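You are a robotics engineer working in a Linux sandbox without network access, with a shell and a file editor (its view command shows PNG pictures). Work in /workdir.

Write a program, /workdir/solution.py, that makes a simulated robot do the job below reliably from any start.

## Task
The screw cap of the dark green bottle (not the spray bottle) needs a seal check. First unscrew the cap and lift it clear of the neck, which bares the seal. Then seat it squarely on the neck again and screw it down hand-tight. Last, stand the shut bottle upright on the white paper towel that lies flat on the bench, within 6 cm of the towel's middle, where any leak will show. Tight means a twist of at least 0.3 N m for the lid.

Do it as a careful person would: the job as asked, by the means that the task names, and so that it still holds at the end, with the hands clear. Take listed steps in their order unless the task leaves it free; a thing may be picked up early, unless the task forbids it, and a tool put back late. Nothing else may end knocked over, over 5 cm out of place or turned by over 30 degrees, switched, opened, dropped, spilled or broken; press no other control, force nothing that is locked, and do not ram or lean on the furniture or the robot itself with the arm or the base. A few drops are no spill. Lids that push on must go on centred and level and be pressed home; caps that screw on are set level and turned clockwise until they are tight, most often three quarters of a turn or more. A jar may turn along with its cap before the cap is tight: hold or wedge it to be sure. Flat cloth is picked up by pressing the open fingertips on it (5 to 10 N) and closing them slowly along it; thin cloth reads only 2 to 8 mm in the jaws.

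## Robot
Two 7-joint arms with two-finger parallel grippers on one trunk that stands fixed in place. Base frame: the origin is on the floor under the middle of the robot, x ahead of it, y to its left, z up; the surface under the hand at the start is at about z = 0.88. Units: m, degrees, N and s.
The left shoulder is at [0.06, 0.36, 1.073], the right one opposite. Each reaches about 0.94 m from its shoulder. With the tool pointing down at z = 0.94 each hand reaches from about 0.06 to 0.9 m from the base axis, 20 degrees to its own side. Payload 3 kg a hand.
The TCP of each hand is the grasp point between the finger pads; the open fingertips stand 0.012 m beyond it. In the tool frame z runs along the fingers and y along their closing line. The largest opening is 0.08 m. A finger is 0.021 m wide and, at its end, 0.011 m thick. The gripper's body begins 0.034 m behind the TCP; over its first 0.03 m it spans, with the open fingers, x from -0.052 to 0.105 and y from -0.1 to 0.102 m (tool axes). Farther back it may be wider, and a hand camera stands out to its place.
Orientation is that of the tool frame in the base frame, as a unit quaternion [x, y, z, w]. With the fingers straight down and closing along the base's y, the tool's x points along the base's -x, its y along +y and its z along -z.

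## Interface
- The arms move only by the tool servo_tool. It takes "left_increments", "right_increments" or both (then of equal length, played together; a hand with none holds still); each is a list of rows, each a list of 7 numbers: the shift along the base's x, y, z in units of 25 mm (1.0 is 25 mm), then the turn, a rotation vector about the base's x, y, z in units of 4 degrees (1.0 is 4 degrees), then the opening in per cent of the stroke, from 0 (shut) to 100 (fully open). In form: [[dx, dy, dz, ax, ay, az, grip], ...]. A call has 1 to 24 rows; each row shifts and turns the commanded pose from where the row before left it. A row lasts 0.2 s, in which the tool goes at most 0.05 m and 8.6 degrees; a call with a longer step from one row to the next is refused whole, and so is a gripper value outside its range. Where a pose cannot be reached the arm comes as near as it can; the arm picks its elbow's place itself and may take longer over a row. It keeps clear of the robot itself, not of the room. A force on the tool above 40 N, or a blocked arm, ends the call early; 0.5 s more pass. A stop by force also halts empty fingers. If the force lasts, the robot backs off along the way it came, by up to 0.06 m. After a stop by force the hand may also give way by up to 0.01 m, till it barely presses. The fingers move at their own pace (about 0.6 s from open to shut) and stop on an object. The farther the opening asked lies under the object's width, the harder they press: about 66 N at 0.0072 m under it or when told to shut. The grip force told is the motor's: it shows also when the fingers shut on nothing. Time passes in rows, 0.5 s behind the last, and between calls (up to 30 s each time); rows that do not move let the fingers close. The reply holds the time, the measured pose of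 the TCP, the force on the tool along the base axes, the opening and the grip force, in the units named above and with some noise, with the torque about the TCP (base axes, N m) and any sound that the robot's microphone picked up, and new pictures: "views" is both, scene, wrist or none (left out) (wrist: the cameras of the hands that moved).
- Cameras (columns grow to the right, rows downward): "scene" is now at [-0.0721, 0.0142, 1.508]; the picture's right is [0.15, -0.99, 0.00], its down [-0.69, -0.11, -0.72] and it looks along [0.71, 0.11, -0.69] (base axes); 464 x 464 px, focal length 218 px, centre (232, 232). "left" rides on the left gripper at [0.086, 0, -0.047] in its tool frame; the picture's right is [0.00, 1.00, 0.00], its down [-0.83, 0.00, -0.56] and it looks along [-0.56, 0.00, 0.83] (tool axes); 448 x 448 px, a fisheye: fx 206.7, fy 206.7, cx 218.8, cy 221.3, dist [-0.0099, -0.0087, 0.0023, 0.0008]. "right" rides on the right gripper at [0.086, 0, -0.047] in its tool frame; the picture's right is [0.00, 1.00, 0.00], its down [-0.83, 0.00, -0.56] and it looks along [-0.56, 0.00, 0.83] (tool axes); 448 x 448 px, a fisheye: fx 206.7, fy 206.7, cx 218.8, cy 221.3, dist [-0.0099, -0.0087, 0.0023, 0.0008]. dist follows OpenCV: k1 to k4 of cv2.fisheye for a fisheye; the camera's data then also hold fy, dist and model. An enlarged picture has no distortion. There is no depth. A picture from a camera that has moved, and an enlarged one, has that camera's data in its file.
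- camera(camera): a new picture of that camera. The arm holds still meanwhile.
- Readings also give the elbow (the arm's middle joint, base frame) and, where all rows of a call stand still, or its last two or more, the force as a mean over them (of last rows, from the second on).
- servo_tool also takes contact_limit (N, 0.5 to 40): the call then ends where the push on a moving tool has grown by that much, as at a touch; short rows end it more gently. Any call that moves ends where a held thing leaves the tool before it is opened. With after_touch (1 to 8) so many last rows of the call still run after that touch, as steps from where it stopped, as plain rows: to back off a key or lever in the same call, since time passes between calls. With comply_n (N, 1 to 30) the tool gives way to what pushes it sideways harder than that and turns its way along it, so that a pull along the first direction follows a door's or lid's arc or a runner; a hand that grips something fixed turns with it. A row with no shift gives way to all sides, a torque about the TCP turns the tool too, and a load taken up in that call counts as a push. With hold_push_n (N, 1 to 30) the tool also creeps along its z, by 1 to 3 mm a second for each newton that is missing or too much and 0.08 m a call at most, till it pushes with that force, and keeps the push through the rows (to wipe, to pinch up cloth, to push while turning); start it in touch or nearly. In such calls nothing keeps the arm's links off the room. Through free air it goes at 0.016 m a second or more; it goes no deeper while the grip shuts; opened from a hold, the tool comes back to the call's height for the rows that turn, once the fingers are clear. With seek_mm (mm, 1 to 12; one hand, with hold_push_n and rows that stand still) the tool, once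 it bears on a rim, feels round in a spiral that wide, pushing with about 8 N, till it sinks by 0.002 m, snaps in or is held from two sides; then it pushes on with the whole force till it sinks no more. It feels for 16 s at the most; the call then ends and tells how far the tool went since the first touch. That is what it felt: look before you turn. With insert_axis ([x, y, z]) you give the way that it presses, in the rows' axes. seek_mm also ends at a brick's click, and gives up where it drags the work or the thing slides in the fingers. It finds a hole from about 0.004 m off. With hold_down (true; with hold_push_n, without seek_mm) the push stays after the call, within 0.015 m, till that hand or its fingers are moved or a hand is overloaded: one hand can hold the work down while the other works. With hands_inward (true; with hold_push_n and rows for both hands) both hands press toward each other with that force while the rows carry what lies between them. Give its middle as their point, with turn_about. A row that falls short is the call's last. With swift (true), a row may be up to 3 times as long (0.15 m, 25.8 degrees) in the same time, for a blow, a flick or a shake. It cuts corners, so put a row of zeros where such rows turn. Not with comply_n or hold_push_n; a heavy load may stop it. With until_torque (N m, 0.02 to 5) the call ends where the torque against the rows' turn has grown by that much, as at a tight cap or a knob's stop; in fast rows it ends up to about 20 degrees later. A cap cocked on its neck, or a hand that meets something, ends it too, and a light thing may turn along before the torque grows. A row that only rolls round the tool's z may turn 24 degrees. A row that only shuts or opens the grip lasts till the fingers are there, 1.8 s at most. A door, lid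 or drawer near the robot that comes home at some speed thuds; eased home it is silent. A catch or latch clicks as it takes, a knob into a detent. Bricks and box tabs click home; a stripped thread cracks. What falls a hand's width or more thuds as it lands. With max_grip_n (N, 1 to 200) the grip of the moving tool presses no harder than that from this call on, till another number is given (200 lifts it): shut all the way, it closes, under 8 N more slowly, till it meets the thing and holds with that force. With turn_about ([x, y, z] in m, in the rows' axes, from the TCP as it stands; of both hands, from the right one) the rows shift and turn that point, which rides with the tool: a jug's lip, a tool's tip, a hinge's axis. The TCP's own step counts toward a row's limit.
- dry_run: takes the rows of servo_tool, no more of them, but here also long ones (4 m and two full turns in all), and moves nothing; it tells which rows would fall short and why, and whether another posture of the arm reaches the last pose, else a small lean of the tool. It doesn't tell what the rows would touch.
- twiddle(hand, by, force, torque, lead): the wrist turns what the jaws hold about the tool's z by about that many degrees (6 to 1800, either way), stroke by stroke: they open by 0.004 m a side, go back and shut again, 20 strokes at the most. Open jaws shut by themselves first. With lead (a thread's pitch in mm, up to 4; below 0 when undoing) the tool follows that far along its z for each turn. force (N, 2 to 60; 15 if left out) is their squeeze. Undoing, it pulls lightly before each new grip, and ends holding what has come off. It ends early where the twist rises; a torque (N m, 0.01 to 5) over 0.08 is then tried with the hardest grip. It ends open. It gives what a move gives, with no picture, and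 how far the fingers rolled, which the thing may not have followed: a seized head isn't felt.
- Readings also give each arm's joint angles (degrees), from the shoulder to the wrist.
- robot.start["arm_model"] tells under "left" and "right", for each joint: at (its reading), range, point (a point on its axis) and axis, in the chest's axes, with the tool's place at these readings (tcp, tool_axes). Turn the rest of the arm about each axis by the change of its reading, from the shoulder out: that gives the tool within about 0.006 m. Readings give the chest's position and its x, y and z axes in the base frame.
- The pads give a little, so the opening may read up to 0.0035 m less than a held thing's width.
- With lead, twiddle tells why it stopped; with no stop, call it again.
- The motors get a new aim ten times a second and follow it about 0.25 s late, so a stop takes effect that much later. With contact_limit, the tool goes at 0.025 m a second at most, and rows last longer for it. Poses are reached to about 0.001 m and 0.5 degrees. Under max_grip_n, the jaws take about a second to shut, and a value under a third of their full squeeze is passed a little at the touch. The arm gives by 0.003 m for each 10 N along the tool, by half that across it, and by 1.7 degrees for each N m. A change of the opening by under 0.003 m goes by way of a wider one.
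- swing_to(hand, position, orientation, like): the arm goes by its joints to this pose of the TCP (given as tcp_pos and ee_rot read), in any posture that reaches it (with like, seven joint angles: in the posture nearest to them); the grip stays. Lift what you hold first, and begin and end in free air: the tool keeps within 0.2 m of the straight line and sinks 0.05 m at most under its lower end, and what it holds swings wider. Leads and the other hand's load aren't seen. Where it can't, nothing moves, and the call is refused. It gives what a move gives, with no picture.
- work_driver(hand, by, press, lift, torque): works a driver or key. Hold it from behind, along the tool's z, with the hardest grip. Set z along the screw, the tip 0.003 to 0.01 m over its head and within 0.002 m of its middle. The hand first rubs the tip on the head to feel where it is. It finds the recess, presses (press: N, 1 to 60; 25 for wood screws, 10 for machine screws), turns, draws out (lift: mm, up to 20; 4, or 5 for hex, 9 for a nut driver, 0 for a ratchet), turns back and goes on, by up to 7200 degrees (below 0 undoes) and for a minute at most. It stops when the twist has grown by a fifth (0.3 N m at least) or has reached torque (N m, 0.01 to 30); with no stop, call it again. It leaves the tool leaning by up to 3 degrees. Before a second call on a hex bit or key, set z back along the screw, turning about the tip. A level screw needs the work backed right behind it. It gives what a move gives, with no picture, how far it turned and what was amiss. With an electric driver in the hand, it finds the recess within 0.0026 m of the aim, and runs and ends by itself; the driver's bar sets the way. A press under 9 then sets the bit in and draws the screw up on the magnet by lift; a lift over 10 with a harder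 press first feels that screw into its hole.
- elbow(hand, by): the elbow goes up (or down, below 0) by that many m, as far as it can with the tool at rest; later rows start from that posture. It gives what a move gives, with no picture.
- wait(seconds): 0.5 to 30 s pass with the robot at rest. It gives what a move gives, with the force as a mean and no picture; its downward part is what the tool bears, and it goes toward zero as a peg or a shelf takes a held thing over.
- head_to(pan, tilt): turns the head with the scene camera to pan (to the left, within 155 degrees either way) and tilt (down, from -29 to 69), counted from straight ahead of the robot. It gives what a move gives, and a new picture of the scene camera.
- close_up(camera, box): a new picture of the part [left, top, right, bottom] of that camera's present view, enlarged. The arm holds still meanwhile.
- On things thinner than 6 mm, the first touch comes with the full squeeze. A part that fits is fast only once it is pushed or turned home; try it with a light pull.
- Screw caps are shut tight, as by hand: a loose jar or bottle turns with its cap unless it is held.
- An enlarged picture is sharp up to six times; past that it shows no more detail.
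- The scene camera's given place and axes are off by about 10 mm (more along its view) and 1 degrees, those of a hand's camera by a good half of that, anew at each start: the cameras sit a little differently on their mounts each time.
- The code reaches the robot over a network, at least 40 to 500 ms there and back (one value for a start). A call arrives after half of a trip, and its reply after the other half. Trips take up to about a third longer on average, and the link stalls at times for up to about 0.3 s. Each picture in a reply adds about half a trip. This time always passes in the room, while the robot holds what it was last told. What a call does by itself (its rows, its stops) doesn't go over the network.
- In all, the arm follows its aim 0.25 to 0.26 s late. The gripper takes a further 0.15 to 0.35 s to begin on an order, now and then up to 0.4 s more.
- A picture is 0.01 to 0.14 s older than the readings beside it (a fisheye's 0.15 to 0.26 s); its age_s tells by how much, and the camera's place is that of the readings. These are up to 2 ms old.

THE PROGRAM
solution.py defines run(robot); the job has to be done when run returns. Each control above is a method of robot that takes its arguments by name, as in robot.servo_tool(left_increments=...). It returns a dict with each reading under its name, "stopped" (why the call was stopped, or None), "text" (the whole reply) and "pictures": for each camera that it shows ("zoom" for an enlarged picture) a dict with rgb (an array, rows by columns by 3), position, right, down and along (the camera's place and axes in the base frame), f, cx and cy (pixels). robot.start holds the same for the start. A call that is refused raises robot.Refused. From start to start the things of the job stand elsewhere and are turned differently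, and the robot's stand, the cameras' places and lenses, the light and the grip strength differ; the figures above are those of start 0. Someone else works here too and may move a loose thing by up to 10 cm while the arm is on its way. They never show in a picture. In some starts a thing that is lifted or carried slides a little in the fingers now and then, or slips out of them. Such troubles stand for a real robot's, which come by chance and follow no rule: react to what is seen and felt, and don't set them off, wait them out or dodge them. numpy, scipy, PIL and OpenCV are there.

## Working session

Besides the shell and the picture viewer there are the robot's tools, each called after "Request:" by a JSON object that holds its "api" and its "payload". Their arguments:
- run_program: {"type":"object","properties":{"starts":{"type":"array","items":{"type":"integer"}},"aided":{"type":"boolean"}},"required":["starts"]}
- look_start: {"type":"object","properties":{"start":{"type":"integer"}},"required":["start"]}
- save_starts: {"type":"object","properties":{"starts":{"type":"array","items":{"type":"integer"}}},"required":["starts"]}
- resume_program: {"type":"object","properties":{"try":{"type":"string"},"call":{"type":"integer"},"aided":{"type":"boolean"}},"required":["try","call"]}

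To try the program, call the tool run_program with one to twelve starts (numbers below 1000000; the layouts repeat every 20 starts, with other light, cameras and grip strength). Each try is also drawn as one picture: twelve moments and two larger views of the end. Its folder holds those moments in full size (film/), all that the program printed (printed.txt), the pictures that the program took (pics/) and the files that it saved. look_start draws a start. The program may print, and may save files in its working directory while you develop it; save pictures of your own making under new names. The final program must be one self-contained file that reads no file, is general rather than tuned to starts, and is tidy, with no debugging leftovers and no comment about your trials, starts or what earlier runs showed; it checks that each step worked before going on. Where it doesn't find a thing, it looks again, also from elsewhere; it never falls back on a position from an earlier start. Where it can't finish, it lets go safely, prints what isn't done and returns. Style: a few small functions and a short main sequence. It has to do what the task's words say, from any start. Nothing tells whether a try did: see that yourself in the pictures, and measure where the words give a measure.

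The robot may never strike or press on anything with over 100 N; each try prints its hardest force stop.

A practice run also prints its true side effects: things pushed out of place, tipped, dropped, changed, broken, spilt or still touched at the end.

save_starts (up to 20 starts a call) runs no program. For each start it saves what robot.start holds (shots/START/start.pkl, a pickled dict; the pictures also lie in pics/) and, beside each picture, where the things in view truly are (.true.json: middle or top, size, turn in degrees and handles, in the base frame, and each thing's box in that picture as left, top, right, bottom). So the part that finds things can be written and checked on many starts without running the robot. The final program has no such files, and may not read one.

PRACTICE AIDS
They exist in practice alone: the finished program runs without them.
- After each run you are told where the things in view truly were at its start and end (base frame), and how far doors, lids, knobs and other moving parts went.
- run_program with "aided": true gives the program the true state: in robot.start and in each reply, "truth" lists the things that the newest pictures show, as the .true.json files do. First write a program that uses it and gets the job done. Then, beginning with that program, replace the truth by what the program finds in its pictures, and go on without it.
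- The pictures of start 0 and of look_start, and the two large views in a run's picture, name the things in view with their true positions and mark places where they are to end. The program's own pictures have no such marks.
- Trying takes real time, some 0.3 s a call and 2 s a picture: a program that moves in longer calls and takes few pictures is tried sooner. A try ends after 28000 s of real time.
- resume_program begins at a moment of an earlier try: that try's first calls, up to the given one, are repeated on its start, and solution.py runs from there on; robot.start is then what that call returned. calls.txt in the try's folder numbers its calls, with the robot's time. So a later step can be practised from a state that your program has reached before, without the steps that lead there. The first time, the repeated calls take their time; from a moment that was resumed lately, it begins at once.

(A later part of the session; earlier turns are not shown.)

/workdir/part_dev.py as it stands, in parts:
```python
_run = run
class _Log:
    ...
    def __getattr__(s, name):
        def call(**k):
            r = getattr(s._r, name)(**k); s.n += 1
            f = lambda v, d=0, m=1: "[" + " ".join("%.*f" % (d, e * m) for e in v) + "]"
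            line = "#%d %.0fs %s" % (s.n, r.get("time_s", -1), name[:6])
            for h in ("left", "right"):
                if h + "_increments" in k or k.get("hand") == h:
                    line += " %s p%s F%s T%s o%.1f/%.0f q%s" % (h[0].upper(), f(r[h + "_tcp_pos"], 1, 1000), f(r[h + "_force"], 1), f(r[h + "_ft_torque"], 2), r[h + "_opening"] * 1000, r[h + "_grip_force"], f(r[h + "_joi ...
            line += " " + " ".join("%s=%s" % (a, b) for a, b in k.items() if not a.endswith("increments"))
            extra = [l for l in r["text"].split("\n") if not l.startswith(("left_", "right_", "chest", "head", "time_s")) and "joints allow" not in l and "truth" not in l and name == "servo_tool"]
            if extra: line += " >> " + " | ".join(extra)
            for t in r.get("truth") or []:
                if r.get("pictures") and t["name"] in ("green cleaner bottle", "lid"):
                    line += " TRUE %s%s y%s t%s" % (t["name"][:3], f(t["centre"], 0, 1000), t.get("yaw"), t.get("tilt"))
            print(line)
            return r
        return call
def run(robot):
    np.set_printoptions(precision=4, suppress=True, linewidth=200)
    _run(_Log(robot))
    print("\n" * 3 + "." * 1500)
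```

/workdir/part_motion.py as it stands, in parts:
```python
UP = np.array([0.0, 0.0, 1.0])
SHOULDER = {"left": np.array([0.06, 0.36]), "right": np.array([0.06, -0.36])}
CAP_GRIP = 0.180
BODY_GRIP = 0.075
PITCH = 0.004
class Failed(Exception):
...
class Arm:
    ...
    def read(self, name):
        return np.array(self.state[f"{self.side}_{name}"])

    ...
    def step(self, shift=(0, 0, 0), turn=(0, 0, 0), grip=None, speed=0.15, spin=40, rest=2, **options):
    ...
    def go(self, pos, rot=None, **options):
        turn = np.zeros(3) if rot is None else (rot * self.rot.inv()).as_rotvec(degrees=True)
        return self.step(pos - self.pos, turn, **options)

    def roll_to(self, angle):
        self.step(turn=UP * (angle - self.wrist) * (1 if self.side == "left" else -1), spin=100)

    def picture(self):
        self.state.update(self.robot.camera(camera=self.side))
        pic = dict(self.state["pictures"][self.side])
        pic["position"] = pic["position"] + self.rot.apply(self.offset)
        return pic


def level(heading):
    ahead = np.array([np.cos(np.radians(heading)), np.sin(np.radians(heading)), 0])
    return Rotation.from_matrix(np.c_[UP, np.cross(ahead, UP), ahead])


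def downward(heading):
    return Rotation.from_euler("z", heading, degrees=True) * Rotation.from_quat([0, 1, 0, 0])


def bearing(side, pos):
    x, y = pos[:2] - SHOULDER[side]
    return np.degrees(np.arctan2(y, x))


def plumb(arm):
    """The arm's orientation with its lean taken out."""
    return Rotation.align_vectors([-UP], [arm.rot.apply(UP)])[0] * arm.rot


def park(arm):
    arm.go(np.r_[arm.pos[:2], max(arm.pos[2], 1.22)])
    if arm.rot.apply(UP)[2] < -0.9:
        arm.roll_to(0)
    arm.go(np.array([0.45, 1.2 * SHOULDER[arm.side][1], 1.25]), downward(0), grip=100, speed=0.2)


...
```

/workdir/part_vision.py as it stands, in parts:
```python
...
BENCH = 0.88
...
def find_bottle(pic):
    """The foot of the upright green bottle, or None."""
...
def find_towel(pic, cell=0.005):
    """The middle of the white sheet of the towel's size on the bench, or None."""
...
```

View /workdir/runs/007_start0/film.png

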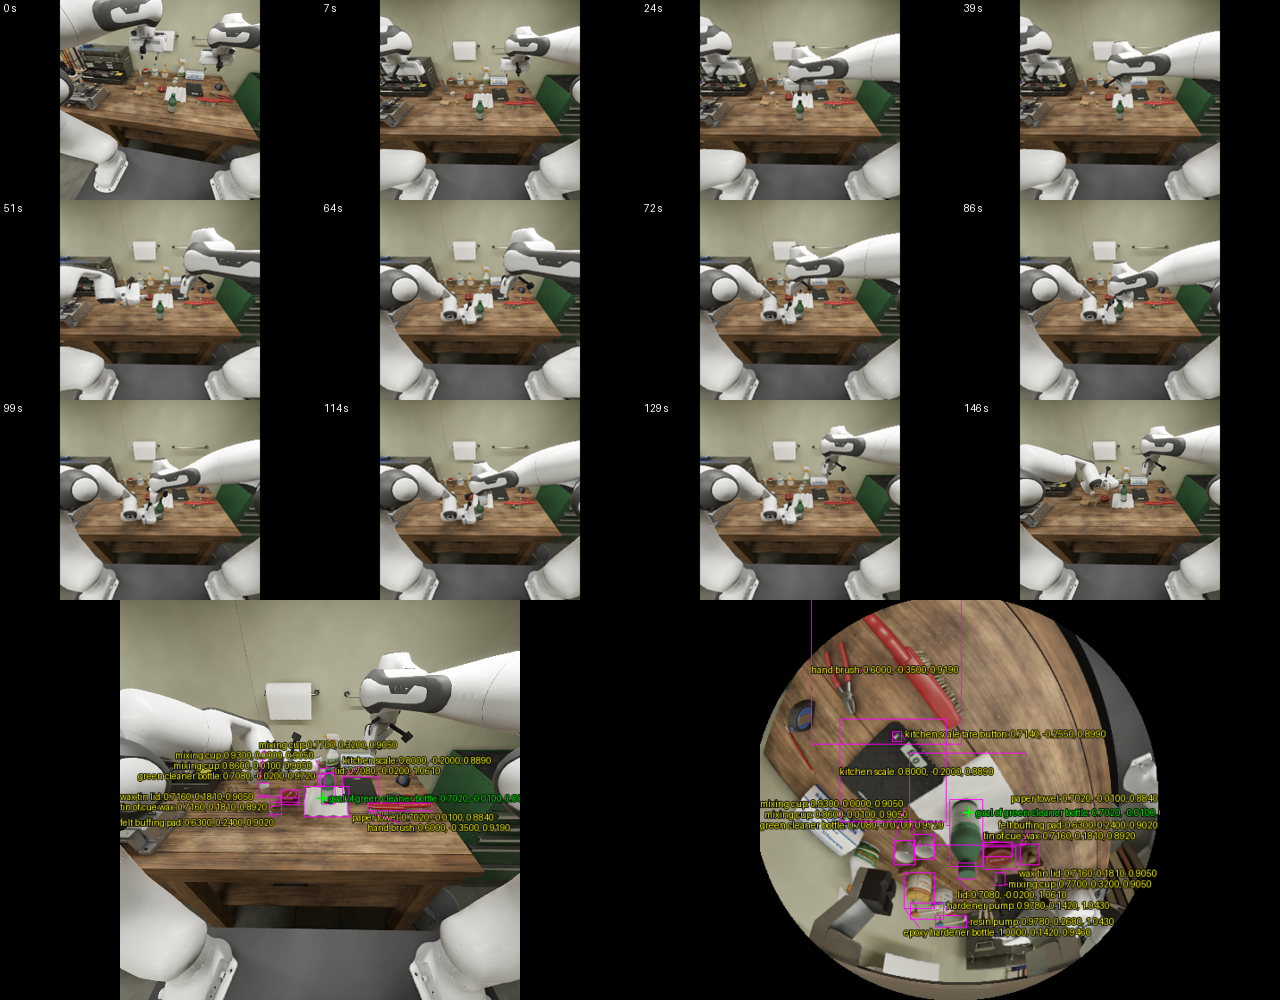

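```bash
cd /workdir; python3 - <<'EOF'
s=open('part_motion.py').read()
head=s[:s.index('def park(arm)')]
body='''def apart(a, b):
    return np.inf if a is None or b is None else np.linalg.norm(a[:2] - b[:2])


def park(arm):
    arm.go(np.r_[arm.pos[:2], max(arm.pos[2], 1.22)])
    if arm.rot.apply(UP)[2] < -0.9:
        arm.roll_to(0)
    arm.go(np.array([0.45, 1.2 * SHOULDER[arm.side][1], 1.25]), downward(0), grip=100, speed=0.2)


def survey(left, right, find, name):
    for pan, tilt in ((0, 40), (-20, 45), (20, 45)):
        found = find(left.robot.head_to(pan=pan, tilt=tilt)["pictures"]["scene"])
        if found is not None:
            return found
        park(right)
    raise Failed(f"the {name} is nowhere to be seen")


def hover(arm, foot):
    """Centres the downward hand over the bottle; gives the bottle's foot, or None if it is lost."""
    for _ in range(4):
        arm.go(np.r_[foot[:2], BENCH + 0.26], plumb(arm))
        foot = find_bottle(arm.picture())
        if foot is None or apart(foot, arm.pos) < 0.008:
            return foot


def sight_bottle(arm, foot):
    """Finds the bottle and the camera's error from three sides."""
    arm.offset = np.zeros(3)
    arm.go(np.r_[foot[:2], arm.pos[2]], plumb(arm))
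    foot = hover(arm, foot)
    terms, seen = [], []
    for angle in (-135, -15, 105):
        if foot is None:
            return None
        arm.roll_to(angle)
        foot = find_bottle(arm.picture())
        terms.append(np.c_[np.eye(3), -arm.rot.as_matrix()[:, :2]])
        seen.append(foot)
    if foot is None:
        return None
    terms, seen = np.concatenate(terms), np.concatenate(seen)
    answer = np.linalg.lstsq(terms, seen)[0]
    miss = (terms @ answer - seen).reshape(3, 3)
    print("sight", answer.round(4), miss.round(4).tolist())
    if abs(miss[:, :2]).max() < 0.003:
        arm.offset = np.r_[answer[3:], answer[2] - BENCH]
        return np.r_[answer[:2], BENCH]


def step_aside(arm, spot):
    arm.go(np.array([spot[0] - 0.08, spot[1] - 0.17, 1.21]), plumb(arm))


def fetch(arm, foot, spot):
    arm.go(np.r_[foot[:2], BENCH + 0.21], plumb(arm))
    arm.go(np.r_[foot[:2], BENCH + CAP_GRIP], plumb(arm), contact_limit=6)
    arm.step(grip=0)
    arm.step(UP * 0.015, speed=0.05) or arm.go(np.r_[spot[:2], arm.pos[2]], speed=0.08) or arm.step(-UP * 0.02, contact_limit=4)
    arm.picture()
    arm.step(grip=100)
    arm.step(UP * 0.08)
    arm.picture()


def clasp(left, right, foot):
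    step_aside(right, foot)
    heading = min(bearing("left", foot) - 30, -65 if foot[0] > 0.5 else -78)
    rot = level(heading)
    ahead = rot.apply(UP)
    left.go(foot - 0.09 * ahead + UP * 0.28, rot)
    seen = find_bottle(left.picture()); print("left sees", seen)
    if apart(seen, foot) > 0.03:
        return False
    left.go(foot - 0.09 * ahead + UP * BODY_GRIP, rot)
    seen = hover(right, foot); print("right sees", seen)
    if apart(seen, foot) < 0.02:
        foot = seen
        left.go(foot - 0.06 * ahead + UP * BODY_GRIP, rot)
        left.go(foot + UP * BODY_GRIP, rot, contact_limit=5)
        seen = find_bottle(right.picture()); print("right sees", seen)
        if apart(seen, left.pos) < 0.004:
            left.step(grip=0)
            if 0.056 < left.read("opening") < 0.067:
                return True
            left.step(grip=100)
        left.step(-0.09 * ahead, speed=0.06)
    step_aside(right, foot)
    return False


def hold_bottle(left, right, towel):
    for _ in range(6):
        park(left)
        foot = survey(left, right, find_bottle, "green bottle"); print("scene", foot)
        arm = right if apart(foot, SHOULDER["right"]) < 0.70 else left
        if arm is left:
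            park(right)
        foot = sight_bottle(arm, foot)
        if foot is not None:
            spot = np.clip(foot, [0.41, -0.15, 0], [min(towel[0] - 0.23, 0.54), 0.15, 2])
            if arm is right and apart(foot, spot) < 0.04:
                if clasp(left, right, foot):
                    return
            else:
                fetch(arm, foot, spot)
        step_aside(right, np.array([0.5, -0.1]))
    raise Failed("no hold on the bottle")


def run(robot):
    state = dict(robot.start)
    left, right = Arm(robot, state, "left"), Arm(robot, state, "right")
    park(left)
    towel = survey(left, right, find_towel, "towel"); print("towel", towel)
    hold_bottle(left, right, towel)
    right.roll_to(105)
    foot = hover(right, left.pos); print("over", foot)
    right.go(np.r_[foot[:2], BENCH + 0.21], plumb(right), grip=60)
    right.go(np.r_[foot[:2], BENCH + CAP_GRIP], plumb(right), contact_limit=6)
    right.step(grip=0, views="wrist")
    seat = right.pos
    right.step(UP * PITCH * 30 / 360, UP * 30, spin=25)
    right.step(UP * PITCH * 275 / 360, UP * 275, spin=70, views="wrist")
    right.step(UP * 0.012, contact_limit=8, views="wrist")
    right.step(UP * 0.035, speed=0.05, views="wrist")
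    right.go(seat + UP * 0.018, speed=0.05, views="wrist")
    if right.read("opening") < 0.02:
        left.picture(); robot.camera(camera="scene")
        return
    right.go(seat - UP * 0.002, contact_limit=4, views="wrist")
    for _ in range(3):
        stop = right.step(turn=-UP * (112 - right.wrist), spin=40, hold_push_n=5, until_torque=0.15)
        if stop:
            stop = right.step(turn=-UP * (112 - right.wrist), spin=8, hold_push_n=5, until_torque=0.35)
        right.step(rest=4)
        right.step(grip=55)
        if stop:
            break
        right.roll_to(-100)
        right.step(grip=0)
    right.step(UP * 0.08)
    print("over", find_bottle(right.picture()))
    right.roll_to(0)
    step_aside(right, towel)
    towel = find_towel(right.picture()); print("towel", towel)
    left.step(grip=100)
    left.step(UP * 0.028, speed=0.05)
    left.step(grip=0)
    left.step(UP * 0.03, speed=0.05, views="wrist")
    left.go(towel + UP * (BODY_GRIP + 0.058), level(-55), speed=0.1, views="wrist")
    right.picture()
    left.step(-UP * 0.04, contact_limit=4)
    left.step(grip=100)
    left.step(-0.07 * left.rot.apply(UP), speed=0.06)
    left.step(UP * 0.17)
    pic = right.picture()
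    print("end", find_bottle(pic), find_towel(pic), find_bottle(left.picture()))
'''
open('part_motion.py','w').write(head+body)
s=open('part_dev.py').read()
s=s.replace('''    print("\\n" * 3 + "." * 1500)\n''','').replace('''            print(line)\n''','''            print(line)\n''')
s=s.replace('''    _run(_Log(robot))''','''    import contextlib
    with open("log.txt", "w", buffering=1) as f, contextlib.redirect_stdout(f):
        _run(_Log(robot))''')
s=s.replace('''if extra: line += " >> " + " | ".join(extra)''','''if extra: line += " >> " + " | ".join(extra).replace("the force on the tool changed by as much as was asked; the commanded pose now lies on the row's line, as far along as the tool got", "touch")''')
open('part_dev.py','w').write(s)
EOF
cat part_vision.py part_motion.py part_dev.py > solution.py
```

```text
(no output)
```

Request:
{"api": "run_program", "payload": {"starts": [1,2,3,4], "aided": true}}

```text
start 1: the program ran to its end; ended at 175 s after 89 calls; force stops 0; side effects: none; picture: runs/008_start1/film.png
truly, at the start (base frame, m): green cleaner bottle middle [0.541, -0.086, 0.971], turned -170.0 degrees; paper towel middle [0.702, -0.011, 0.886]; lid middle [0.541, -0.086, 1.058], turned -170.0 degrees; hand brush middle [0.6, -0.35, 0.919], turned 88.0 degrees; felt buffing pad middle [0.63, 0.24, 0.902], turned 0.0 degrees; wax tin lid middle [0.74, 0.14, 0.905], turned 0.0 degrees; tin of cue wax middle [0.74, 0.14, 0.892], turned 0.0 degrees; pliers middle [0.737, -0.442, 0.888], turned 70.0 degrees; kitchen scale middle [0.8, -0.2, 0.889], turned -90.0 degrees; cork sanding block middle [0.64, 0.37, 0.893], turned 75.0 degrees; mixing cup middle [0.77, 0.32, 0.905], turned 0.0 degrees
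truly, at the end (base frame, m): green cleaner bottle middle [0.707, -0.011, 0.972], turned -147.0 degrees; paper towel middle [0.702, -0.011, 0.885]; lid middle [0.707, -0.011, 1.059], turned -142.0 degrees; wax tin lid middle [0.74, 0.14, 0.905], turned 0.0 degrees; tin of cue wax middle [0.74, 0.14, 0.892], turned 0.0 degrees; hand brush middle [0.6, -0.35, 0.919], turned 88.0 degrees; mixing cup middle [0.86, 0.01, 0.905], turned 0.0 degrees; felt buffing pad middle [0.63, 0.24, 0.902], turned 0.0 degrees; kitchen scale tare button middle [0.714, -0.255, 0.899], slid to -0.0 (shut 0.0, open 0.002); hardener pump middle [0.978, 0.142, 1.043], slid to -0.0 (shut 0.0, open 0.018); mixing cup middle [0.93, 0.0, 0.905], turned 0.0 degrees; kitchen scale middle [0.8, -0.2, 0.889], turned -90.0 degrees; mixing cup middle [0.77, 0.32, 0.905], turned 0.0 degrees; resin pump middle [0.978, 0.268, 1.043], slid to -0.0 (shut 0.0, open 0.018); isopropyl alcohol bottle trigger middle [1.052, -0.02, 1.06], turned to -0.0 degrees (shut 0.0, open 20.0); epoxy hardener bottle middle [1.0, 0.142, 0.946], turned 90.0 degrees
truly, parts that move: clamp jaw turns from -25 (shut) to 20 (open) degrees: -0.3 at the start, -0.3 to -0.3 on the way, -0.3 at the end; clamp jaw turns from -23 (shut) to 20 (open) degrees: -0.9 at the start, -0.9 to -0.9 on the way, -0.9 at the end; three-wing lock knob turns from 0 (shut) to 120 (open) degrees: 0 at the start, 0 to 0 on the way, 0 at the end; cross slide slides from 0 (shut) to 8 (open) mm: -0 at the start, -0 to -0 on the way, -0 at the end; kitchen scale tare button slides from 0 (shut) to 2 (open) mm: -0 at the start, -0 to -0 on the way, -0 at the end; hardener pump slides from 0 (shut) to 18 (open) mm: -0 at the start, -0 to -0 on the way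, -0 at the end; isopropyl alcohol bottle trigger turns from 0 (shut) to 20 (open) degrees: -0 at the start, -0 to -0 on the way, -0 at the end; resin pump slides from 0 (shut) to 18 (open) mm: -0 at the start, -0 to -0 on the way, -0 at the end

start 2: the program ran to its end; ended at 141 s after 63 calls; force stops 0; side effects: none; picture: runs/008_start2/film.png
truly, at the start (base frame, m): green cleaner bottle middle [0.451, -0.071, 0.971], turned 173.0 degrees; paper towel middle [0.802, 0.039, 0.886]; hand brush middle [0.7, -0.3, 0.919], turned 88.0 degrees; lid middle [0.451, -0.071, 1.058], turned 173.0 degrees; felt buffing pad middle [0.73, 0.29, 0.902], turned 0.0 degrees; pliers middle [0.837, -0.392, 0.888], turned 70.0 degrees; wax tin lid middle [0.84, 0.19, 0.905], turned 0.0 degrees
truly, at the end (base frame, m): green cleaner bottle middle [0.8, 0.035, 0.972], turned -161.0 degrees; paper towel middle [0.802, 0.038, 0.885]; lid middle [0.8, 0.035, 1.059], turned -108.0 degrees; wax tin lid middle [0.84, 0.19, 0.905], turned 0.0 degrees; tin of cue wax middle [0.84, 0.19, 0.892], turned 0.0 degrees; hand brush middle [0.7, -0.3, 0.919], turned 88.0 degrees; mixing cup middle [0.96, 0.06, 0.905], turned 0.0 degrees; felt buffing pad middle [0.73, 0.29, 0.902], turned 0.0 degrees; kitchen scale tare button middle [0.814, -0.205, 0.899], slid to -0.0 (shut 0.0, open 0.002); hardener pump middle [1.078, 0.192, 1.043], slid to -0.0 (shut 0.0, open 0.018); mixing cup middle [1.03, 0.05, 0.905], turned 0.0 degrees; kitchen scale middle [0.9, -0.15, 0.889], turned -90.0 degrees; mixing cup middle [0.87, 0.37, 0.905], turned 0.0 degrees; resin pump middle [1.078, 0.318, 1.043], slid to -0.0 (shut 0.0, open 0.018); isopropyl alcohol bottle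 trigger middle [1.152, 0.03, 1.06], turned to -0.0 degrees (shut 0.0, open 20.0); epoxy hardener bottle middle [1.1, 0.192, 0.946], turned 90.0 degrees
truly, parts that move: clamp jaw turns from -25 (shut) to 20 (open) degrees: -0.3 at the start, -0.3 to -0.3 on the way, -0.3 at the end; kitchen scale tare button slides from 0 (shut) to 2 (open) mm: -0 at the start, -0 to -0 on the way, -0 at the end; hardener pump slides from 0 (shut) to 18 (open) mm: -0 at the start, -0 to -0 on the way, -0 at the end; isopropyl alcohol bottle trigger turns from 0 (shut) to 20 (open) degrees: -0 at the start, -0 to -0 on the way, -0 at the end; resin pump slides from 0 (shut) to 18 (open) mm: -0 at the start, -0 to -0 on the way, -0 at the end

start 3: the program ran to its end; ended at 130 s after 63 calls; force stops 0; side effects: none; picture: runs/008_start3/film.png
truly, at the start (base frame, m): green cleaner bottle middle [0.549, -0.138, 0.971], turned -44.0 degrees; paper towel middle [0.802, 0.039, 0.886]; lid middle [0.549, -0.138, 1.058], turned -44.0 degrees; felt buffing pad middle [0.73, 0.29, 0.902], turned 0.0 degrees; wax tin lid middle [0.84, 0.19, 0.905], turned 0.0 degrees; tin of cue wax middle [0.84, 0.19, 0.892], turned 0.0 degrees; hand brush middle [0.7, -0.3, 0.919], turned 88.0 degrees
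truly, at the end (base frame, m): green cleaner bottle middle [0.806, 0.039, 0.972], turned -22.0 degrees; paper towel middle [0.802, 0.039, 0.885]; lid middle [0.806, 0.039, 1.059], turned 26.0 degrees; wax tin lid middle [0.84, 0.19, 0.905], turned 0.0 degrees; tin of cue wax middle [0.84, 0.19, 0.892], turned 0.0 degrees; hand brush middle [0.7, -0.3, 0.919], turned 88.0 degrees; mixing cup middle [0.96, 0.06, 0.905], turned 0.0 degrees; felt buffing pad middle [0.73, 0.29, 0.902], turned 0.0 degrees; kitchen scale tare button middle [0.814, -0.205, 0.899], slid to -0.0 (shut 0.0, open 0.002); hardener pump middle [1.078, 0.192, 1.043], slid to -0.0 (shut 0.0, open 0.018); kitchen scale middle [0.9, -0.15, 0.889], turned -90.0 degrees; mixing cup middle [1.03, 0.05, 0.905], turned 0.0 degrees; mixing cup middle [0.87, 0.37, 0.905], turned 0.0 degrees; resin pump middle [1.078, 0.318, 1.043], slid to -0.0 (shut 0.0, open 0.018); isopropyl alcohol bottle trigger middle [1.152, 0.03, 1.06], turned to -0.0 degrees (shut 0.0, open 20.0); epoxy hardener bottle middle [1.1, 0.192, 0.946], turned 90.0 degrees
truly, parts that move: clamp jaw turns from -25 (shut) to 20 (open) degrees: -0.3 at the start, -0.3 to -0.3 on the way, -0.3 at the end; kitchen scale tare button slides from 0 (shut) to 2 (open) mm: -0 at the start, -0 to -0 on the way, -0 at the end; hardener pump slides from 0 (shut) to 18 (open) mm: -0 at the start, -0 to -0 on the way, -0 at the end; isopropyl alcohol bottle trigger turns from 0 (shut) to 20 (open) degrees: -0 at the start, -0 to -0 on the way, -0 at the end; resin pump slides from 0 (shut) to 18 (open) mm: -0 at the start, -0 to -0 on the way, -0 at the end

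start 4: the program ran to its end; ended at 221 s after 97 calls; force stops 0; side effects: none; picture: runs/008_start4/film.png
truly, at the start (base frame, m): green cleaner bottle middle [0.411, 0.218, 0.971], turned -134.0 degrees; paper towel middle [0.702, 0.089, 0.886]; lid middle [0.411, 0.218, 1.058], turned -134.0 degrees; hand brush middle [0.6, -0.25, 0.919], turned 88.0 degrees; cork sanding block middle [0.64, 0.47, 0.893], turned 75.0 degrees; clamp jaw middle [0.472, 0.824, 1.02], turned to -0.3 degrees (shut -25.0, open 20.0); felt buffing pad middle [0.63, 0.34, 0.902], turned 0.0 degrees; steel joint pin middle [0.72, 0.551, 0.926], turned 0.0 degrees; steel joint pin middle [0.72, 0.577, 0.926], turned 0.0 degrees; spring clamp middle [0.472, 0.824, 0.995], turned -73.0 degrees; clamp jaw middle [0.556, 0.828, 1.012], turned to -0.9 degrees (shut -23.0, open 20.0); brass joint pin middle [0.72, 0.603, 0.926], turned 0.0 degrees
truly, at the end (base frame, m): green cleaner bottle middle [0.7, 0.09, 0.972], turned -111.0 degrees; paper towel middle [0.702, 0.088, 0.885]; lid middle [0.7, 0.09, 1.059], turned 128.0 degrees; wax tin lid middle [0.74, 0.24, 0.905], turned 0.0 degrees; tin of cue wax middle [0.74, 0.24, 0.892], turned 0.0 degrees; hand brush middle [0.6, -0.25, 0.919], turned 88.0 degrees; mixing cup middle [0.86, 0.11, 0.905], turned 0.0 degrees; felt buffing pad middle [0.63, 0.34, 0.902], turned 0.0 degrees; kitchen scale tare button middle [0.714, -0.155, 0.899], slid to -0.0 (shut 0.0, open 0.002); hardener pump middle [0.978, 0.242, 1.043], slid to -0.0 (shut 0.0, open 0.018); kitchen scale middle [0.8, -0.1, 0.889], turned -90.0 degrees; mixing cup middle [0.93, 0.1, 0.905], turned 0.0 degrees; mixing cup middle [0.77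, 0.42, 0.905], turned 0.0 degrees; resin pump middle [0.978, 0.368, 1.043], slid to -0.0 (shut 0.0, open 0.018); isopropyl alcohol bottle trigger middle [1.052, 0.08, 1.06], turned to -0.0 degrees (shut 0.0, open 20.0); epoxy hardener bottle middle [1.0, 0.242, 0.946], turned 90.0 degrees
truly, parts that move: clamp jaw turns from -25 (shut) to 20 (open) degrees: -0.3 at the start, -0.3 to -0.3 on the way, -0.3 at the end; clamp jaw turns from -23 (shut) to 20 (open) degrees: -0.9 at the start, -0.9 to -0.9 on the way, -0.9 at the end; kitchen scale tare button slides from 0 (shut) to 2 (open) mm: -0 at the start, -0 to -0 on the way, -0 at the end; isopropyl alcohol bottle trigger turns from 0 (shut) to 20 (open) degrees: -0 at the start, -0 to -0 on the way, -0 at the end; hardener pump slides from 0 (shut) to 18 (open) mm: -0 at the start, -0 to -0 on the way, -0 at the end; resin pump slides from 0 (shut) to 18 (open) mm: -0 at the start, -0 to -0 on the way, -0 at the end
```

```bash
cd /workdir; ls runs
```

```text
002_start0
003_start0
004_start0
005_start0
007_start0
008_start1
008_start2
008_start3
008_start4
```

```bash
cd /workdir; ls runs/008_start1; for s in 1 4; do echo == $s; grep -E "^[a-z]|>>|gre\[" runs/008_start$s/log.txt | sed -E 's/ q\[[^]]*\]//; s/ -1s camera camera=/ cam /; s/servo_ //; s/TRUE //g; s/ lid\[.*//' | cut -c1-190 | head -42; done
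```

```text
calls.txt
film
film.png
log.txt
pics
printed.txt
solution.py
== 1
#4 6s head_t pan=0 tilt=40 gre[541 -86 971] y-170.0 t0
towel [ 0.675 -0.01   0.88 ]
#8 12s head_t pan=0 tilt=40 gre[541 -86 971] y-170.0 t0
scene [ 0.5256 -0.089   0.8792]
#11 cam right gre[541 -86 971] y-170.0 t0
#13 cam right gre[541 -86 971] y-170.0 t0
#15 cam right gre[541 -86 971] y-170.0 t0
#17 cam right gre[541 -86 971] y-170.0 t0
#19 cam right gre[541 -86 971] y-170.0 t0
sight [ 0.5414 -0.0855  0.8766 -0.0043 -0.001 ] [[0.0002, -0.0003, 0.0033], [0.0001, 0.0003, -0.0019], [-0.0004, -0.0001, -0.0015]]
#25 46s R p[445.6 -85.8 1060.1] F[0.4 -0.1 1.8] T[0.00 -0.02 0.00] o28.5/48 contact_limit=4 >> stopped in row 2 (right hand): touch
#26 cam right gre[446 -85 972] y-170.0 t0
#29 cam right gre[446 -85 971] y-170.0 t0
#34 57s head_t pan=0 tilt=40 gre[446 -85 971] y-170.0 t0
scene [ 0.4297 -0.0878  0.8755]
#37 cam right gre[446 -85 971] y-170.0 t0
#39 cam right gre[446 -85 971] y-170.0 t0
#41 cam right gre[446 -85 971] y-170.0 t0
#43 cam right gre[446 -85 971] y-170.0 t0
#45 cam right gre[446 -85 971] y-170.0 t0
sight [ 0.446  -0.0851  0.8754 -0.0046 -0.0009] [[0.0, -0.0003, 0.0044], [0.0003, 0.0002, -0.0026], [-0.0003, 0.0001, -0.0018]]
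#48 cam left gre[446 -85 971] y-170.0 t0
left sees [ 0.4501 -0.0886  0.872 ]
#51 cam right gre[446 -85 971] y-170.0 t0
right sees [ 0.4466 -0.0853  0.8817]
#54 cam right gre[446 -85 971] y-170.0 t0
right sees [ 0.4464 -0.0847  0.8823]
#58 cam right gre[448 -85 972] y-170.0 t1
over [ 0.4488 -0.0828  0.8845]
#61 115s R p[449.0 -81.9 1059.6] F[-1.8 -0.9 0.3] T[-0.03 0.04 -0.03] o28.5/47 views=wrist gre[449 -85 972] y-170.0 t1
#63 122s R p[450.1 -81.8 1064.4] F[0.5 -0.9 0.0] T[-0.02 -0.03 -0.01] o28.5/48 views=wrist gre[448 -85 972] y-171.0 t0
#64 124s R p[449.3 -81.8 1077.6] F[-0.3 -0.2 0.0] T[0.00 0.00 -0.03] o28.5/48 contact_limit=8 views=wrist gre[448 -85 972] y-171.0 t0
#65 126s R p[449.3 -81.8 1110.8] F[0.2 0.7 0.2] T[-0.04 0.01 0.02] o28.5/48 views=wrist gre[448 -85 972] y-171.0 t0
#66 128s R p[448.6 -82.7 1077.2] F[-0.9 0.2 0.4] T[0.00 0.01 -0.01] o28.5/48 views=wrist gre[448 -85 972] y-171.0 t0
#67 129s R p[448.8 -82.7 1072.0] F[0.0 0.9 -0.3] T[-0.01 -0.03 0.02] o28.5/48 contact_limit=4 views=wrist >> stopped in row 1 (right hand): touch gre[448 -85 972] y-171.0 t0
#69 138s R p[448.1 -82.5 1059.9] F[-1.1 -0.7 1.4] T[-0.06 0.02 -0.15] o28.5/48 hold_push_n=5 until_torque=0.15 >> stopped in row 15 (right hand): the torque grew by the amount asked; the com
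#70 140s R p[448.1 -82.1 1059.8] F[0.6 -0.3 0.7] T[0.00 0.06 -0.04] o28.5/48 hold_push_n=5 until_torque=0.35 >> stopped in row 5 (right hand): the torque grew by the amount asked; the comman
#74 cam right gre[449 -85 972] y-171.0 t0
over [ 0.4495 -0.0836  0.8831]
#77 cam right gre[449 -85 972] y-171.0 t0
towel [ 0.705 -0.01   0.88 ]
#81 158s L p[447.8 -84.9 1015.5] F[0.4 0.4 -0.7] T[-0.02 0.00 -0.03] o62.3/48 views=wrist gre[448 -85 1001] y-171.0 t1
== 4
#4 6s head_t pan=0 tilt=40 gre[411 218 971] y-134.0 t0
towel [0.735 0.105 0.88 ]
#8 12s head_t pan=0 tilt=40 gre[411 218 971] y-134.0 t0
scene [0.4357 0.242  0.8738]
#14 cam left gre[411 218 971] y-134.0 t0
#16 cam left gre[411 218 971] y-134.0 t0
#18 cam left gre[411 218 971] y-134.0 t0
#20 cam left gre[411 218 971] y-134.0 t0
#22 cam left gre[411 218 971] y-134.0 t0
sight [ 0.4099  0.218   0.8763 -0.0015  0.0047] [[-0.0, 0.0001, -0.0021], [0.0001, -0.0001, 0.0001], [-0.0001, -0.0, 0.002]]
#28 60s L p[410.0 150.5 1060.3] F[0.1 0.2 1.0] T[-0.03 -0.02 0.03] o28.3/56 contact_limit=4 >> stopped in row 2 (left hand): touch
#29 cam left gre[410 151 972] y-134.0 t0
#32 cam left gre[411 151 971] y-134.0 t0
#37 76s head_t pan=0 tilt=40 gre[411 151 971] y-134.0 t0
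scene [0.4339 0.1705 0.8741]
#40 cam right gre[411 151 971] y-134.0 t0
#42 cam right gre[411 151 971] y-134.0 t0
#44 cam right gre[411 151 971] y-134.0 t0
#46 cam right gre[411 151 971] y-134.0 t0
#48 cam right gre[411 151 971] y-134.0 t0
sight [0.4099 0.1521 0.8677 0.0108 0.001 ] [[-0.0, 0.0001, -0.0006], [-0.0001, -0.0001, 0.0003], [0.0001, -0.0, 0.0003]]
#51 cam left gre[411 151 971] y-134.0 t0
left sees [0.4106 0.1455 0.8713]
#54 cam right gre[411 151 971] y-134.0 t0
right sees [0.4107 0.1516 0.8792]
#57 cam right gre[411 151 971] y-134.0 t0
right sees [0.4105 0.1519 0.8798]
#61 cam right gre[410 151 971] y-134.0 t0
over [0.4096 0.1522 0.88  ]
#64 140s R p[409.5 151.1 1060.2] F[0.7 -0.5 0.9] T[0.03 -0.01 -0.03] o28.3/56 views=wrist gre[410 151 972] y-134.0 t0
#66 148s R p[409.4 152.5 1064.1] F[0.6 -0.9 -0.6] T[-0.02 0.04 -0.04] o28.3/56 views=wrist gre[410 151 972] y-134.0 t0
#67 150s R p[408.4 152.7 1076.5] F[0.3 0.0 -0.4] T[-0.01 -0.01 0.03] o28.3/56 contact_limit=8 views=wrist gre[410 151 972] y-134.0 t0
#68 152s R p[409.7 152.1 1112.0] F[0.3 1.0 0.2] T[-0.01 -0.01 0.00] o28.3/56 views=wrist gre[410 151 971] y-134.0 t0
#69 154s R p[408.3 151.4 1078.1] F[-0.7 1.0 -0.2] T[0.00 -0.02 0.03] o28.3/56 views=wrist gre[410 151 971] y-134.0 t0
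#70 156s R p[408.6 151.2 1072.5] F[-0.2 -0.1 1.4] T[0.01 0.00 0.04] o28.3/56 contact_limit=4 views=wrist >> stopped in row 1 (right hand): touch gre[410 151 971] y-134.0 t0
#77 180s R p[409.5 151.5 1057.6] F[0.6 0.6 1.6] T[0.07 0.01 -0.18] o28.7/56 hold_push_n=5 until_torque=0.15 >> stopped in row 17 (right hand): the torque grew by the amount asked; the comman
#78 182s R p[409.3 151.8 1057.6] F[-0.1 0.5 0.5] T[-0.02 0.00 0.04] o28.7/56 hold_push_n=5 until_torque=0.35 >> stopped in row 5 (right hand): the torque grew by the amount asked; the comman
#82 cam right gre[409 151 972] y-135.0 t0
over [0.4078 0.1519 0.8808]
#85 cam right gre[409 151 972] y-135.0 t0
towel [0.7  0.09 0.88]
#89 203s L p[409.2 151.3 1010.7] F[-0.5 1.2 -1.4] T[0.00 0.00 0.01] o62.3/56 views=wrist gre[409 150 1001] y-135.0 t0
```

```bash
cd /workdir; cat > lg <<'EOF'
#!/bin/bash
# lg run from to
awk -v a=$2 -v b=$3 '/^#/{n=substr($1,2)+0} n>=a&&n<=b' runs/$1/log.txt | sed -E 's/ q\[([^ ]* ){6}([^]]*)\]/ w\2/; s/ -1s camera camera=/ cam /; s/servo_ //; s/TRUE //g; s/views=wrist //; s/contact_limit/cl/; s/hold_push_n/hp/; s/until_torque/ut/; s/ \((right|left) hand\)//; s/the torque grew by the amount asked[^|]*/torque/' | cut -c1-${4:-200}
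EOF
chmod +x lg; ./lg 008_start1 53 74; echo; ./lg 008_start4 69 82; echo; ./lg 008_start2 41 50;  ./lg 008_start3 41 63
```

```text
#53 102s L p[448.0 -84.7 956.9] F[0.6 0.1 -0.3] T[-0.01 -0.01 0.02] o80.0/0 w15 cl=5
#54 cam right gre[446 -85 971] y-170.0 t0 lid[446 -85 1058] y-170.0 t0
right sees [ 0.4464 -0.0847  0.8823]
#55 106s L p[448.1 -84.7 957.2] F[0.2 -0.2 1.2] T[-0.02 -0.05 -0.01] o62.7/47 w16 
#56 107s R p[445.7 -83.1 1140.9] F[-0.4 -0.5 -0.4] T[0.00 0.00 -0.01] o80.2/0 w105 
#57 108s R p[449.1 -85.5 1139.4] F[-0.2 -0.4 0.4] T[-0.01 -0.02 0.01] o80.2/0 w105 
#58 cam right gre[448 -85 972] y-170.0 t1 lid[449 -85 1059] y-170.0 t1
over [ 0.4488 -0.0828  0.8845]
#59 111s R p[449.2 -84.4 1090.4] F[0.2 -0.1 -0.6] T[0.03 -0.01 0.02] o48.2/0 w105 
#60 114s R p[449.2 -81.8 1059.6] F[-0.6 1.1 0.2] T[0.03 0.01 0.00] o48.2/0 w106 cl=6
#61 115s R p[449.0 -81.9 1059.6] F[-1.8 -0.9 0.3] T[-0.03 0.04 -0.03] o28.5/47 w106 gre[449 -85 972] y-170.0 t1 lid[450 -85 1059] y-170.0 t1
#62 117s R p[449.2 -81.7 1060.1] F[-3.4 -2.2 0.8] T[-0.07 0.10 -0.02] o28.5/48 w76 
#63 122s R p[450.1 -81.8 1064.4] F[0.5 -0.9 0.0] T[-0.02 -0.03 -0.01] o28.5/48 w-195 gre[448 -85 972] y-171.0 t0 lid[448 -84 1064] y135.0 t1
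#64 124s R p[449.3 -81.8 1077.6] F[-0.3 -0.2 0.0] T[0.00 0.00 -0.03] o28.5/48 w-195 cl=8 gre[448 -85 972] y-171.0 t0 lid[448 -84 1077] y135.0 t1
#65 126s R p[449.3 -81.8 1110.8] F[0.2 0.7 0.2] T[-0.04 0.01 0.02] o28.5/48 w-195 gre[448 -85 972] y-171.0 t0 lid[447 -84 1110] y135.0 t1
#66 128s R p[448.6 -82.7 1077.2] F[-0.9 0.2 0.4] T[0.00 0.01 -0.01] o28.5/48 w-195 gre[448 -85 972] y-171.0 t0 lid[447 -85 1076] y135.0 t1
#67 129s R p[448.8 -82.7 1072.0] F[0.0 0.9 -0.3] T[-0.01 -0.03 0.02] o28.5/48 w-195 cl=4 >> stopped in row 1: touch gre[448 -85 972] y-171.0 t0 lid[447 -85 1071] y135.0 t1
#68 134s R p[448.1 -83.4 1060.9] F[-1.6 -3.2 3.3] T[-0.01 0.11 0.02] o28.5/48 w-9 hp=5 ut=0.15
#69 138s R p[448.1 -82.5 1059.9] F[-1.1 -0.7 1.4] T[-0.06 0.02 -0.15] o28.5/48 w96 hp=5 ut=0.15 >> stopped in row 15: torque
#70 140s R p[448.1 -82.1 1059.8] F[0.6 -0.3 0.7] T[0.00 0.06 -0.04] o28.5/48 w101 hp=5 ut=0.35 >> stopped in row 5: torque
#71 142s R p[448.2 -82.1 1059.8] F[-0.2 0.2 0.6] T[0.01 0.00 -0.02] o28.5/48 w101 
#72 143s R p[448.2 -82.1 1059.8] F[-0.6 -0.1 0.4] T[-0.02 0.00 0.01] o43.3/0 w101 
#73 145s R p[447.6 -84.1 1140.4] F[0.1 0.2 0.4] T[-0.02 0.01 -0.01] o43.3/0 w100 
#74 cam right gre[449 -85 972] y-171.0 t0 lid[449 -85 1059] y-166.0 t0
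over [ 0.4495 -0.0836  0.8831]

#69 154s R p[408.3 151.4 1078.1] F[-0.7 1.0 -0.2] T[0.00 -0.02 0.03] o28.3/56 w-190 gre[410 151 971] y-134.0 t0 lid[408 151 1077] y171.0 t0
#70 156s R p[408.6 151.2 1072.5] F[-0.2 -0.1 1.4] T[0.01 0.00 0.04] o28.3/56 w-190 cl=4 >> stopped in row 1: touch gre[410 151 971] y-134.0 t0 lid[409 151 1071] y171.0 t0
#71 162s R p[408.9 150.9 1062.9] F[1.2 -1.4 3.1] T[-0.08 -0.17 0.00] o28.3/56 w-6 hp=5 ut=0.15
#72 166s R p[409.1 151.7 1061.6] F[0.9 1.0 4.9] T[-0.10 -0.07 0.02] o28.3/56 w103 hp=5 ut=0.15
#73 168s R p[409.1 151.7 1061.6] F[1.7 -0.7 5.3] T[-0.08 -0.05 0.02] o28.3/56 w103 
#74 170s R p[409.2 151.8 1061.8] F[0.4 0.0 -0.3] T[0.02 -0.02 -0.02] o43.3/0 w103 
#75 174s R p[408.8 150.9 1058.9] F[-0.3 0.6 1.1] T[0.00 -0.04 0.00] o43.3/0 w-96 
#76 176s R p[409.0 151.0 1059.0] F[0.3 -0.7 -0.2] T[0.02 -0.02 0.01] o28.7/56 w-96 
#77 180s R p[409.5 151.5 1057.6] F[0.6 0.6 1.6] T[0.07 0.01 -0.18] o28.7/56 w19 hp=5 ut=0.15 >> stopped in row 17: torque
#78 182s R p[409.3 151.8 1057.6] F[-0.1 0.5 0.5] T[-0.02 0.00 0.04] o28.7/56 w25 hp=5 ut=0.35 >> stopped in row 5: torque
#79 184s R p[409.4 151.8 1057.6] F[0.4 -0.4 0.3] T[0.01 0.03 0.03] o28.7/56 w25 
#80 186s R p[409.4 151.7 1057.6] F[0.2 0.1 0.7] T[0.00 -0.02 0.00] o43.4/0 w25 
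#81 188s R p[409.3 151.3 1137.5] F[-0.6 0.8 -0.5] T[0.00 -0.01 -0.01] o43.4/0 w24 
#82 cam right gre[409 151 972] y-135.0 t0 lid[409 151 1059] y105.0 t0
over [0.4078 0.1519 0.8808]

#41 89s R p[449.8 -71.9 1063.0] F[0.8 0.0 -0.5] T[-0.07 0.05 0.03] o28.3/54 w-195 cl=4 >> stopped in row 2: touch gre[450 -71 972] y173.0 t0 lid[450 -72 1062] y122.0 t0
#42 95s R p[450.3 -71.8 1060.6] F[-0.6 -0.8 3.0] T[0.04 -0.02 -0.03] o28.3/54 w-8 hp=5 ut=0.15
#43 98s R p[449.9 -71.3 1060.1] F[0.8 -0.3 1.1] T[0.00 -0.05 -0.16] o28.3/54 w54 hp=5 ut=0.15 >> stopped in row 10: torque
#44 100s R p[449.9 -71.2 1060.1] F[-0.4 -0.2 -0.2] T[-0.01 0.03 -0.08] o28.3/54 w60 hp=5 ut=0.35 >> stopped in row 5: torque
#45 102s R p[449.9 -71.1 1060.1] F[0.1 -0.1 0.6] T[-0.01 0.02 0.00] o28.3/54 w60 
#46 103s R p[449.9 -71.1 1060.1] F[-0.7 0.1 0.3] T[0.00 0.01 -0.02] o44.1/0 w60 
#47 105s R p[450.5 -71.2 1140.3] F[0.9 -0.2 -0.1] T[0.03 0.00 0.04] o44.1/0 w59 
#48 cam right gre[450 -71 972] y172.0 t0 lid[450 -71 1059] y-135.0 t0
over [ 0.4515 -0.0713  0.8776]
#49 111s R p[450.1 -71.1 1140.2] F[-0.2 0.3 0.0] T[0.01 0.03 0.03] o44.1/0 w1 
#50 114s R p[704.7 -150.1 1209.8] F[0.5 0.3 0.0] T[0.00 -0.03 0.02] o44.1/0 w-12 
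#41 83s R p[551.3 -136.4 1063.0] F[-1.1 0.4 -0.2] T[-0.10 0.02 0.02] o28.6/57 w-199 cl=4 >> stopped in row 2: touch gre[550 -138 972] y-44.0 t0 lid[550 -138 1062] y-99.0 t0
#42 88s R p[550.7 -137.0 1061.0] F[-4.5 -2.6 4.5] T[-0.20 0.04 0.04] o28.6/57 w-8 hp=5 ut=0.15
#43 91s R p[550.8 -136.6 1060.4] F[-0.6 0.0 0.5] T[-0.06 0.03 -0.20] o28.6/56 w53 hp=5 ut=0.15 >> stopped in row 9: torque
#44 93s R p[550.6 -136.0 1060.4] F[0.1 -0.5 0.9] T[0.00 0.02 -0.04] o28.6/57 w58 hp=5 ut=0.35 >> stopped in row 5: torque
#45 95s R p[550.7 -136.0 1060.4] F[-0.5 0.9 -0.4] T[0.01 0.03 -0.02] o28.6/57 w58 
#46 96s R p[550.7 -136.0 1060.4] F[-0.2 0.6 -0.4] T[0.01 0.01 -0.04] o43.2/0 w58 
#47 98s R p[549.3 -137.0 1140.9] F[-0.2 -0.8 0.5] T[0.00 0.01 0.00] o43.2/0 w58 
#48 cam right gre[552 -137 972] y-45.0 t0 lid[552 -137 1059] y3.0 t0
over [ 0.5523 -0.1375  0.8812]
#49 106s R p[550.8 -136.4 1140.0] F[0.2 -0.2 0.5] T[-0.03 0.02 0.02] o43.2/0 w0 
#50 109s R p[725.0 -124.1 1209.8] F[-0.2 0.2 -0.7] T[-0.04 -0.01 0.06] o43.2/0 w-2 
#51 cam right gre[552 -137 972] y-45.0 t0 lid[552 -137 1059] y3.0 t0
towel [0.805 0.04  0.88 ]
#52 110s L p[551.6 -138.5 955.7] F[-0.2 -0.5 -0.8] T[0.01 0.01 -0.02] o80.0/0 w21 
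#53 112s L p[551.5 -137.9 982.9] F[-0.6 -0.1 0.4] T[0.01 -0.05 -0.01] o80.0/0 w23 
#54 114s L p[551.6 -138.0 982.8] F[-0.6 -0.4 0.0] T[-0.03 -0.02 0.00] o62.7/57 w23 
#55 115s L p[550.7 -137.5 1013.8] F[0.0 0.5 -0.7] T[0.01 0.00 0.01] o62.7/57 w26 gre[550 -137 1002] y-44.0 t0 lid[551 -137 1090] y4.0 t0
#56 119s L p[806.0 38.5 1012.5] F[-0.4 -0.2 -0.1] T[0.02 0.00 0.01] o62.7/57 w36 gre[806 39 1001] y-22.0 t0 lid[806 40 1088] y26.0 t0
#57 cam right gre[806 39 1001] y-22.0 t0 lid[806 40 1089] y26.0 t0
#58 122s L p[806.6 39.1 983.5] F[-0.7 0.1 1.4] T[-0.01 0.03 -0.01] o62.7/57 w34 cl=4 >> stopped in row 2: touch
#59 123s L p[806.6 39.0 983.4] F[-0.4 0.3 -0.8] T[0.00 0.02 -0.02] o80.2/0 w34 
#60 126s L p[766.4 97.1 982.1] F[0.2 -0.5 0.3] T[0.01 0.01 0.00] o80.2/0 w31 
#61 128s L p[765.5 97.0 1151.6] F[0.8 -0.4 0.2] T[-0.01 -0.02 -0.01] o80.2/0 w46 
#62 cam right gre[806 39 972] y-22.0 t0 lid[806 39 1059] y26.0 t0
#63 cam left gre[806 39 972] y-22.0 t0 lid[806 39 1059] y26.0 t0
end [0.8132 0.0462 0.8756] [0.805 0.035 0.88 ] [0.8065 0.0339 0.8766]
```

```bash
cd /workdir; cat > t1.py <<'EOF'

def run(robot):
    state = dict(robot.start)
    left, right = Arm(robot, state, "left"), Arm(robot, state, "right")
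    right.grip = left.grip = 0
    for i in range(10):
        right.step(turn=-UP*3, spin=10, rest=3)
    right.step(grip=55); right.step(grip=0)
    for i in range(6):
        right.step(turn=UP*2, spin=10, rest=3)
    for i in range(14):
        right.step(turn=-UP*6, spin=15, rest=3)
        if right.wrist>112:
            right.step(grip=55); right.roll_to(0); right.step(grip=0)
EOF
cat part_vision.py part_motion.py t1.py part_dev.py > solution.py
```

```text
(no output)
```

Request:
{"api": "resume_program", "payload": {"try": "008_start2", "call": 43}}

```text
start 2: the program ran to its end; ended at 155 s after 35 calls; force stops 0; side effects: cleaner bottle is still touched; cleaner bottle/cap is still touched; picture: runs/009_start2/film.png
truly, at the start (base frame, m): green cleaner bottle middle [0.451, -0.071, 0.971], turned 173.0 degrees; paper towel middle [0.802, 0.039, 0.886]; hand brush middle [0.7, -0.3, 0.919], turned 88.0 degrees; lid middle [0.451, -0.071, 1.058], turned 173.0 degrees; felt buffing pad middle [0.73, 0.29, 0.902], turned 0.0 degrees; pliers middle [0.837, -0.392, 0.888], turned 70.0 degrees; wax tin lid middle [0.84, 0.19, 0.905], turned 0.0 degrees
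truly, at the end (base frame, m): green cleaner bottle middle [0.449, -0.071, 0.972], turned 170.0 degrees; paper towel middle [0.802, 0.039, 0.886]; lid middle [0.448, -0.071, 1.059], turned -152.0 degrees; hand brush middle [0.7, -0.3, 0.919], turned 88.0 degrees
truly, parts that move: clamp jaw turns from -25 (shut) to 20 (open) degrees: -0.3 at the start, -0.3 to -0.3 on the way, -0.3 at the end
```

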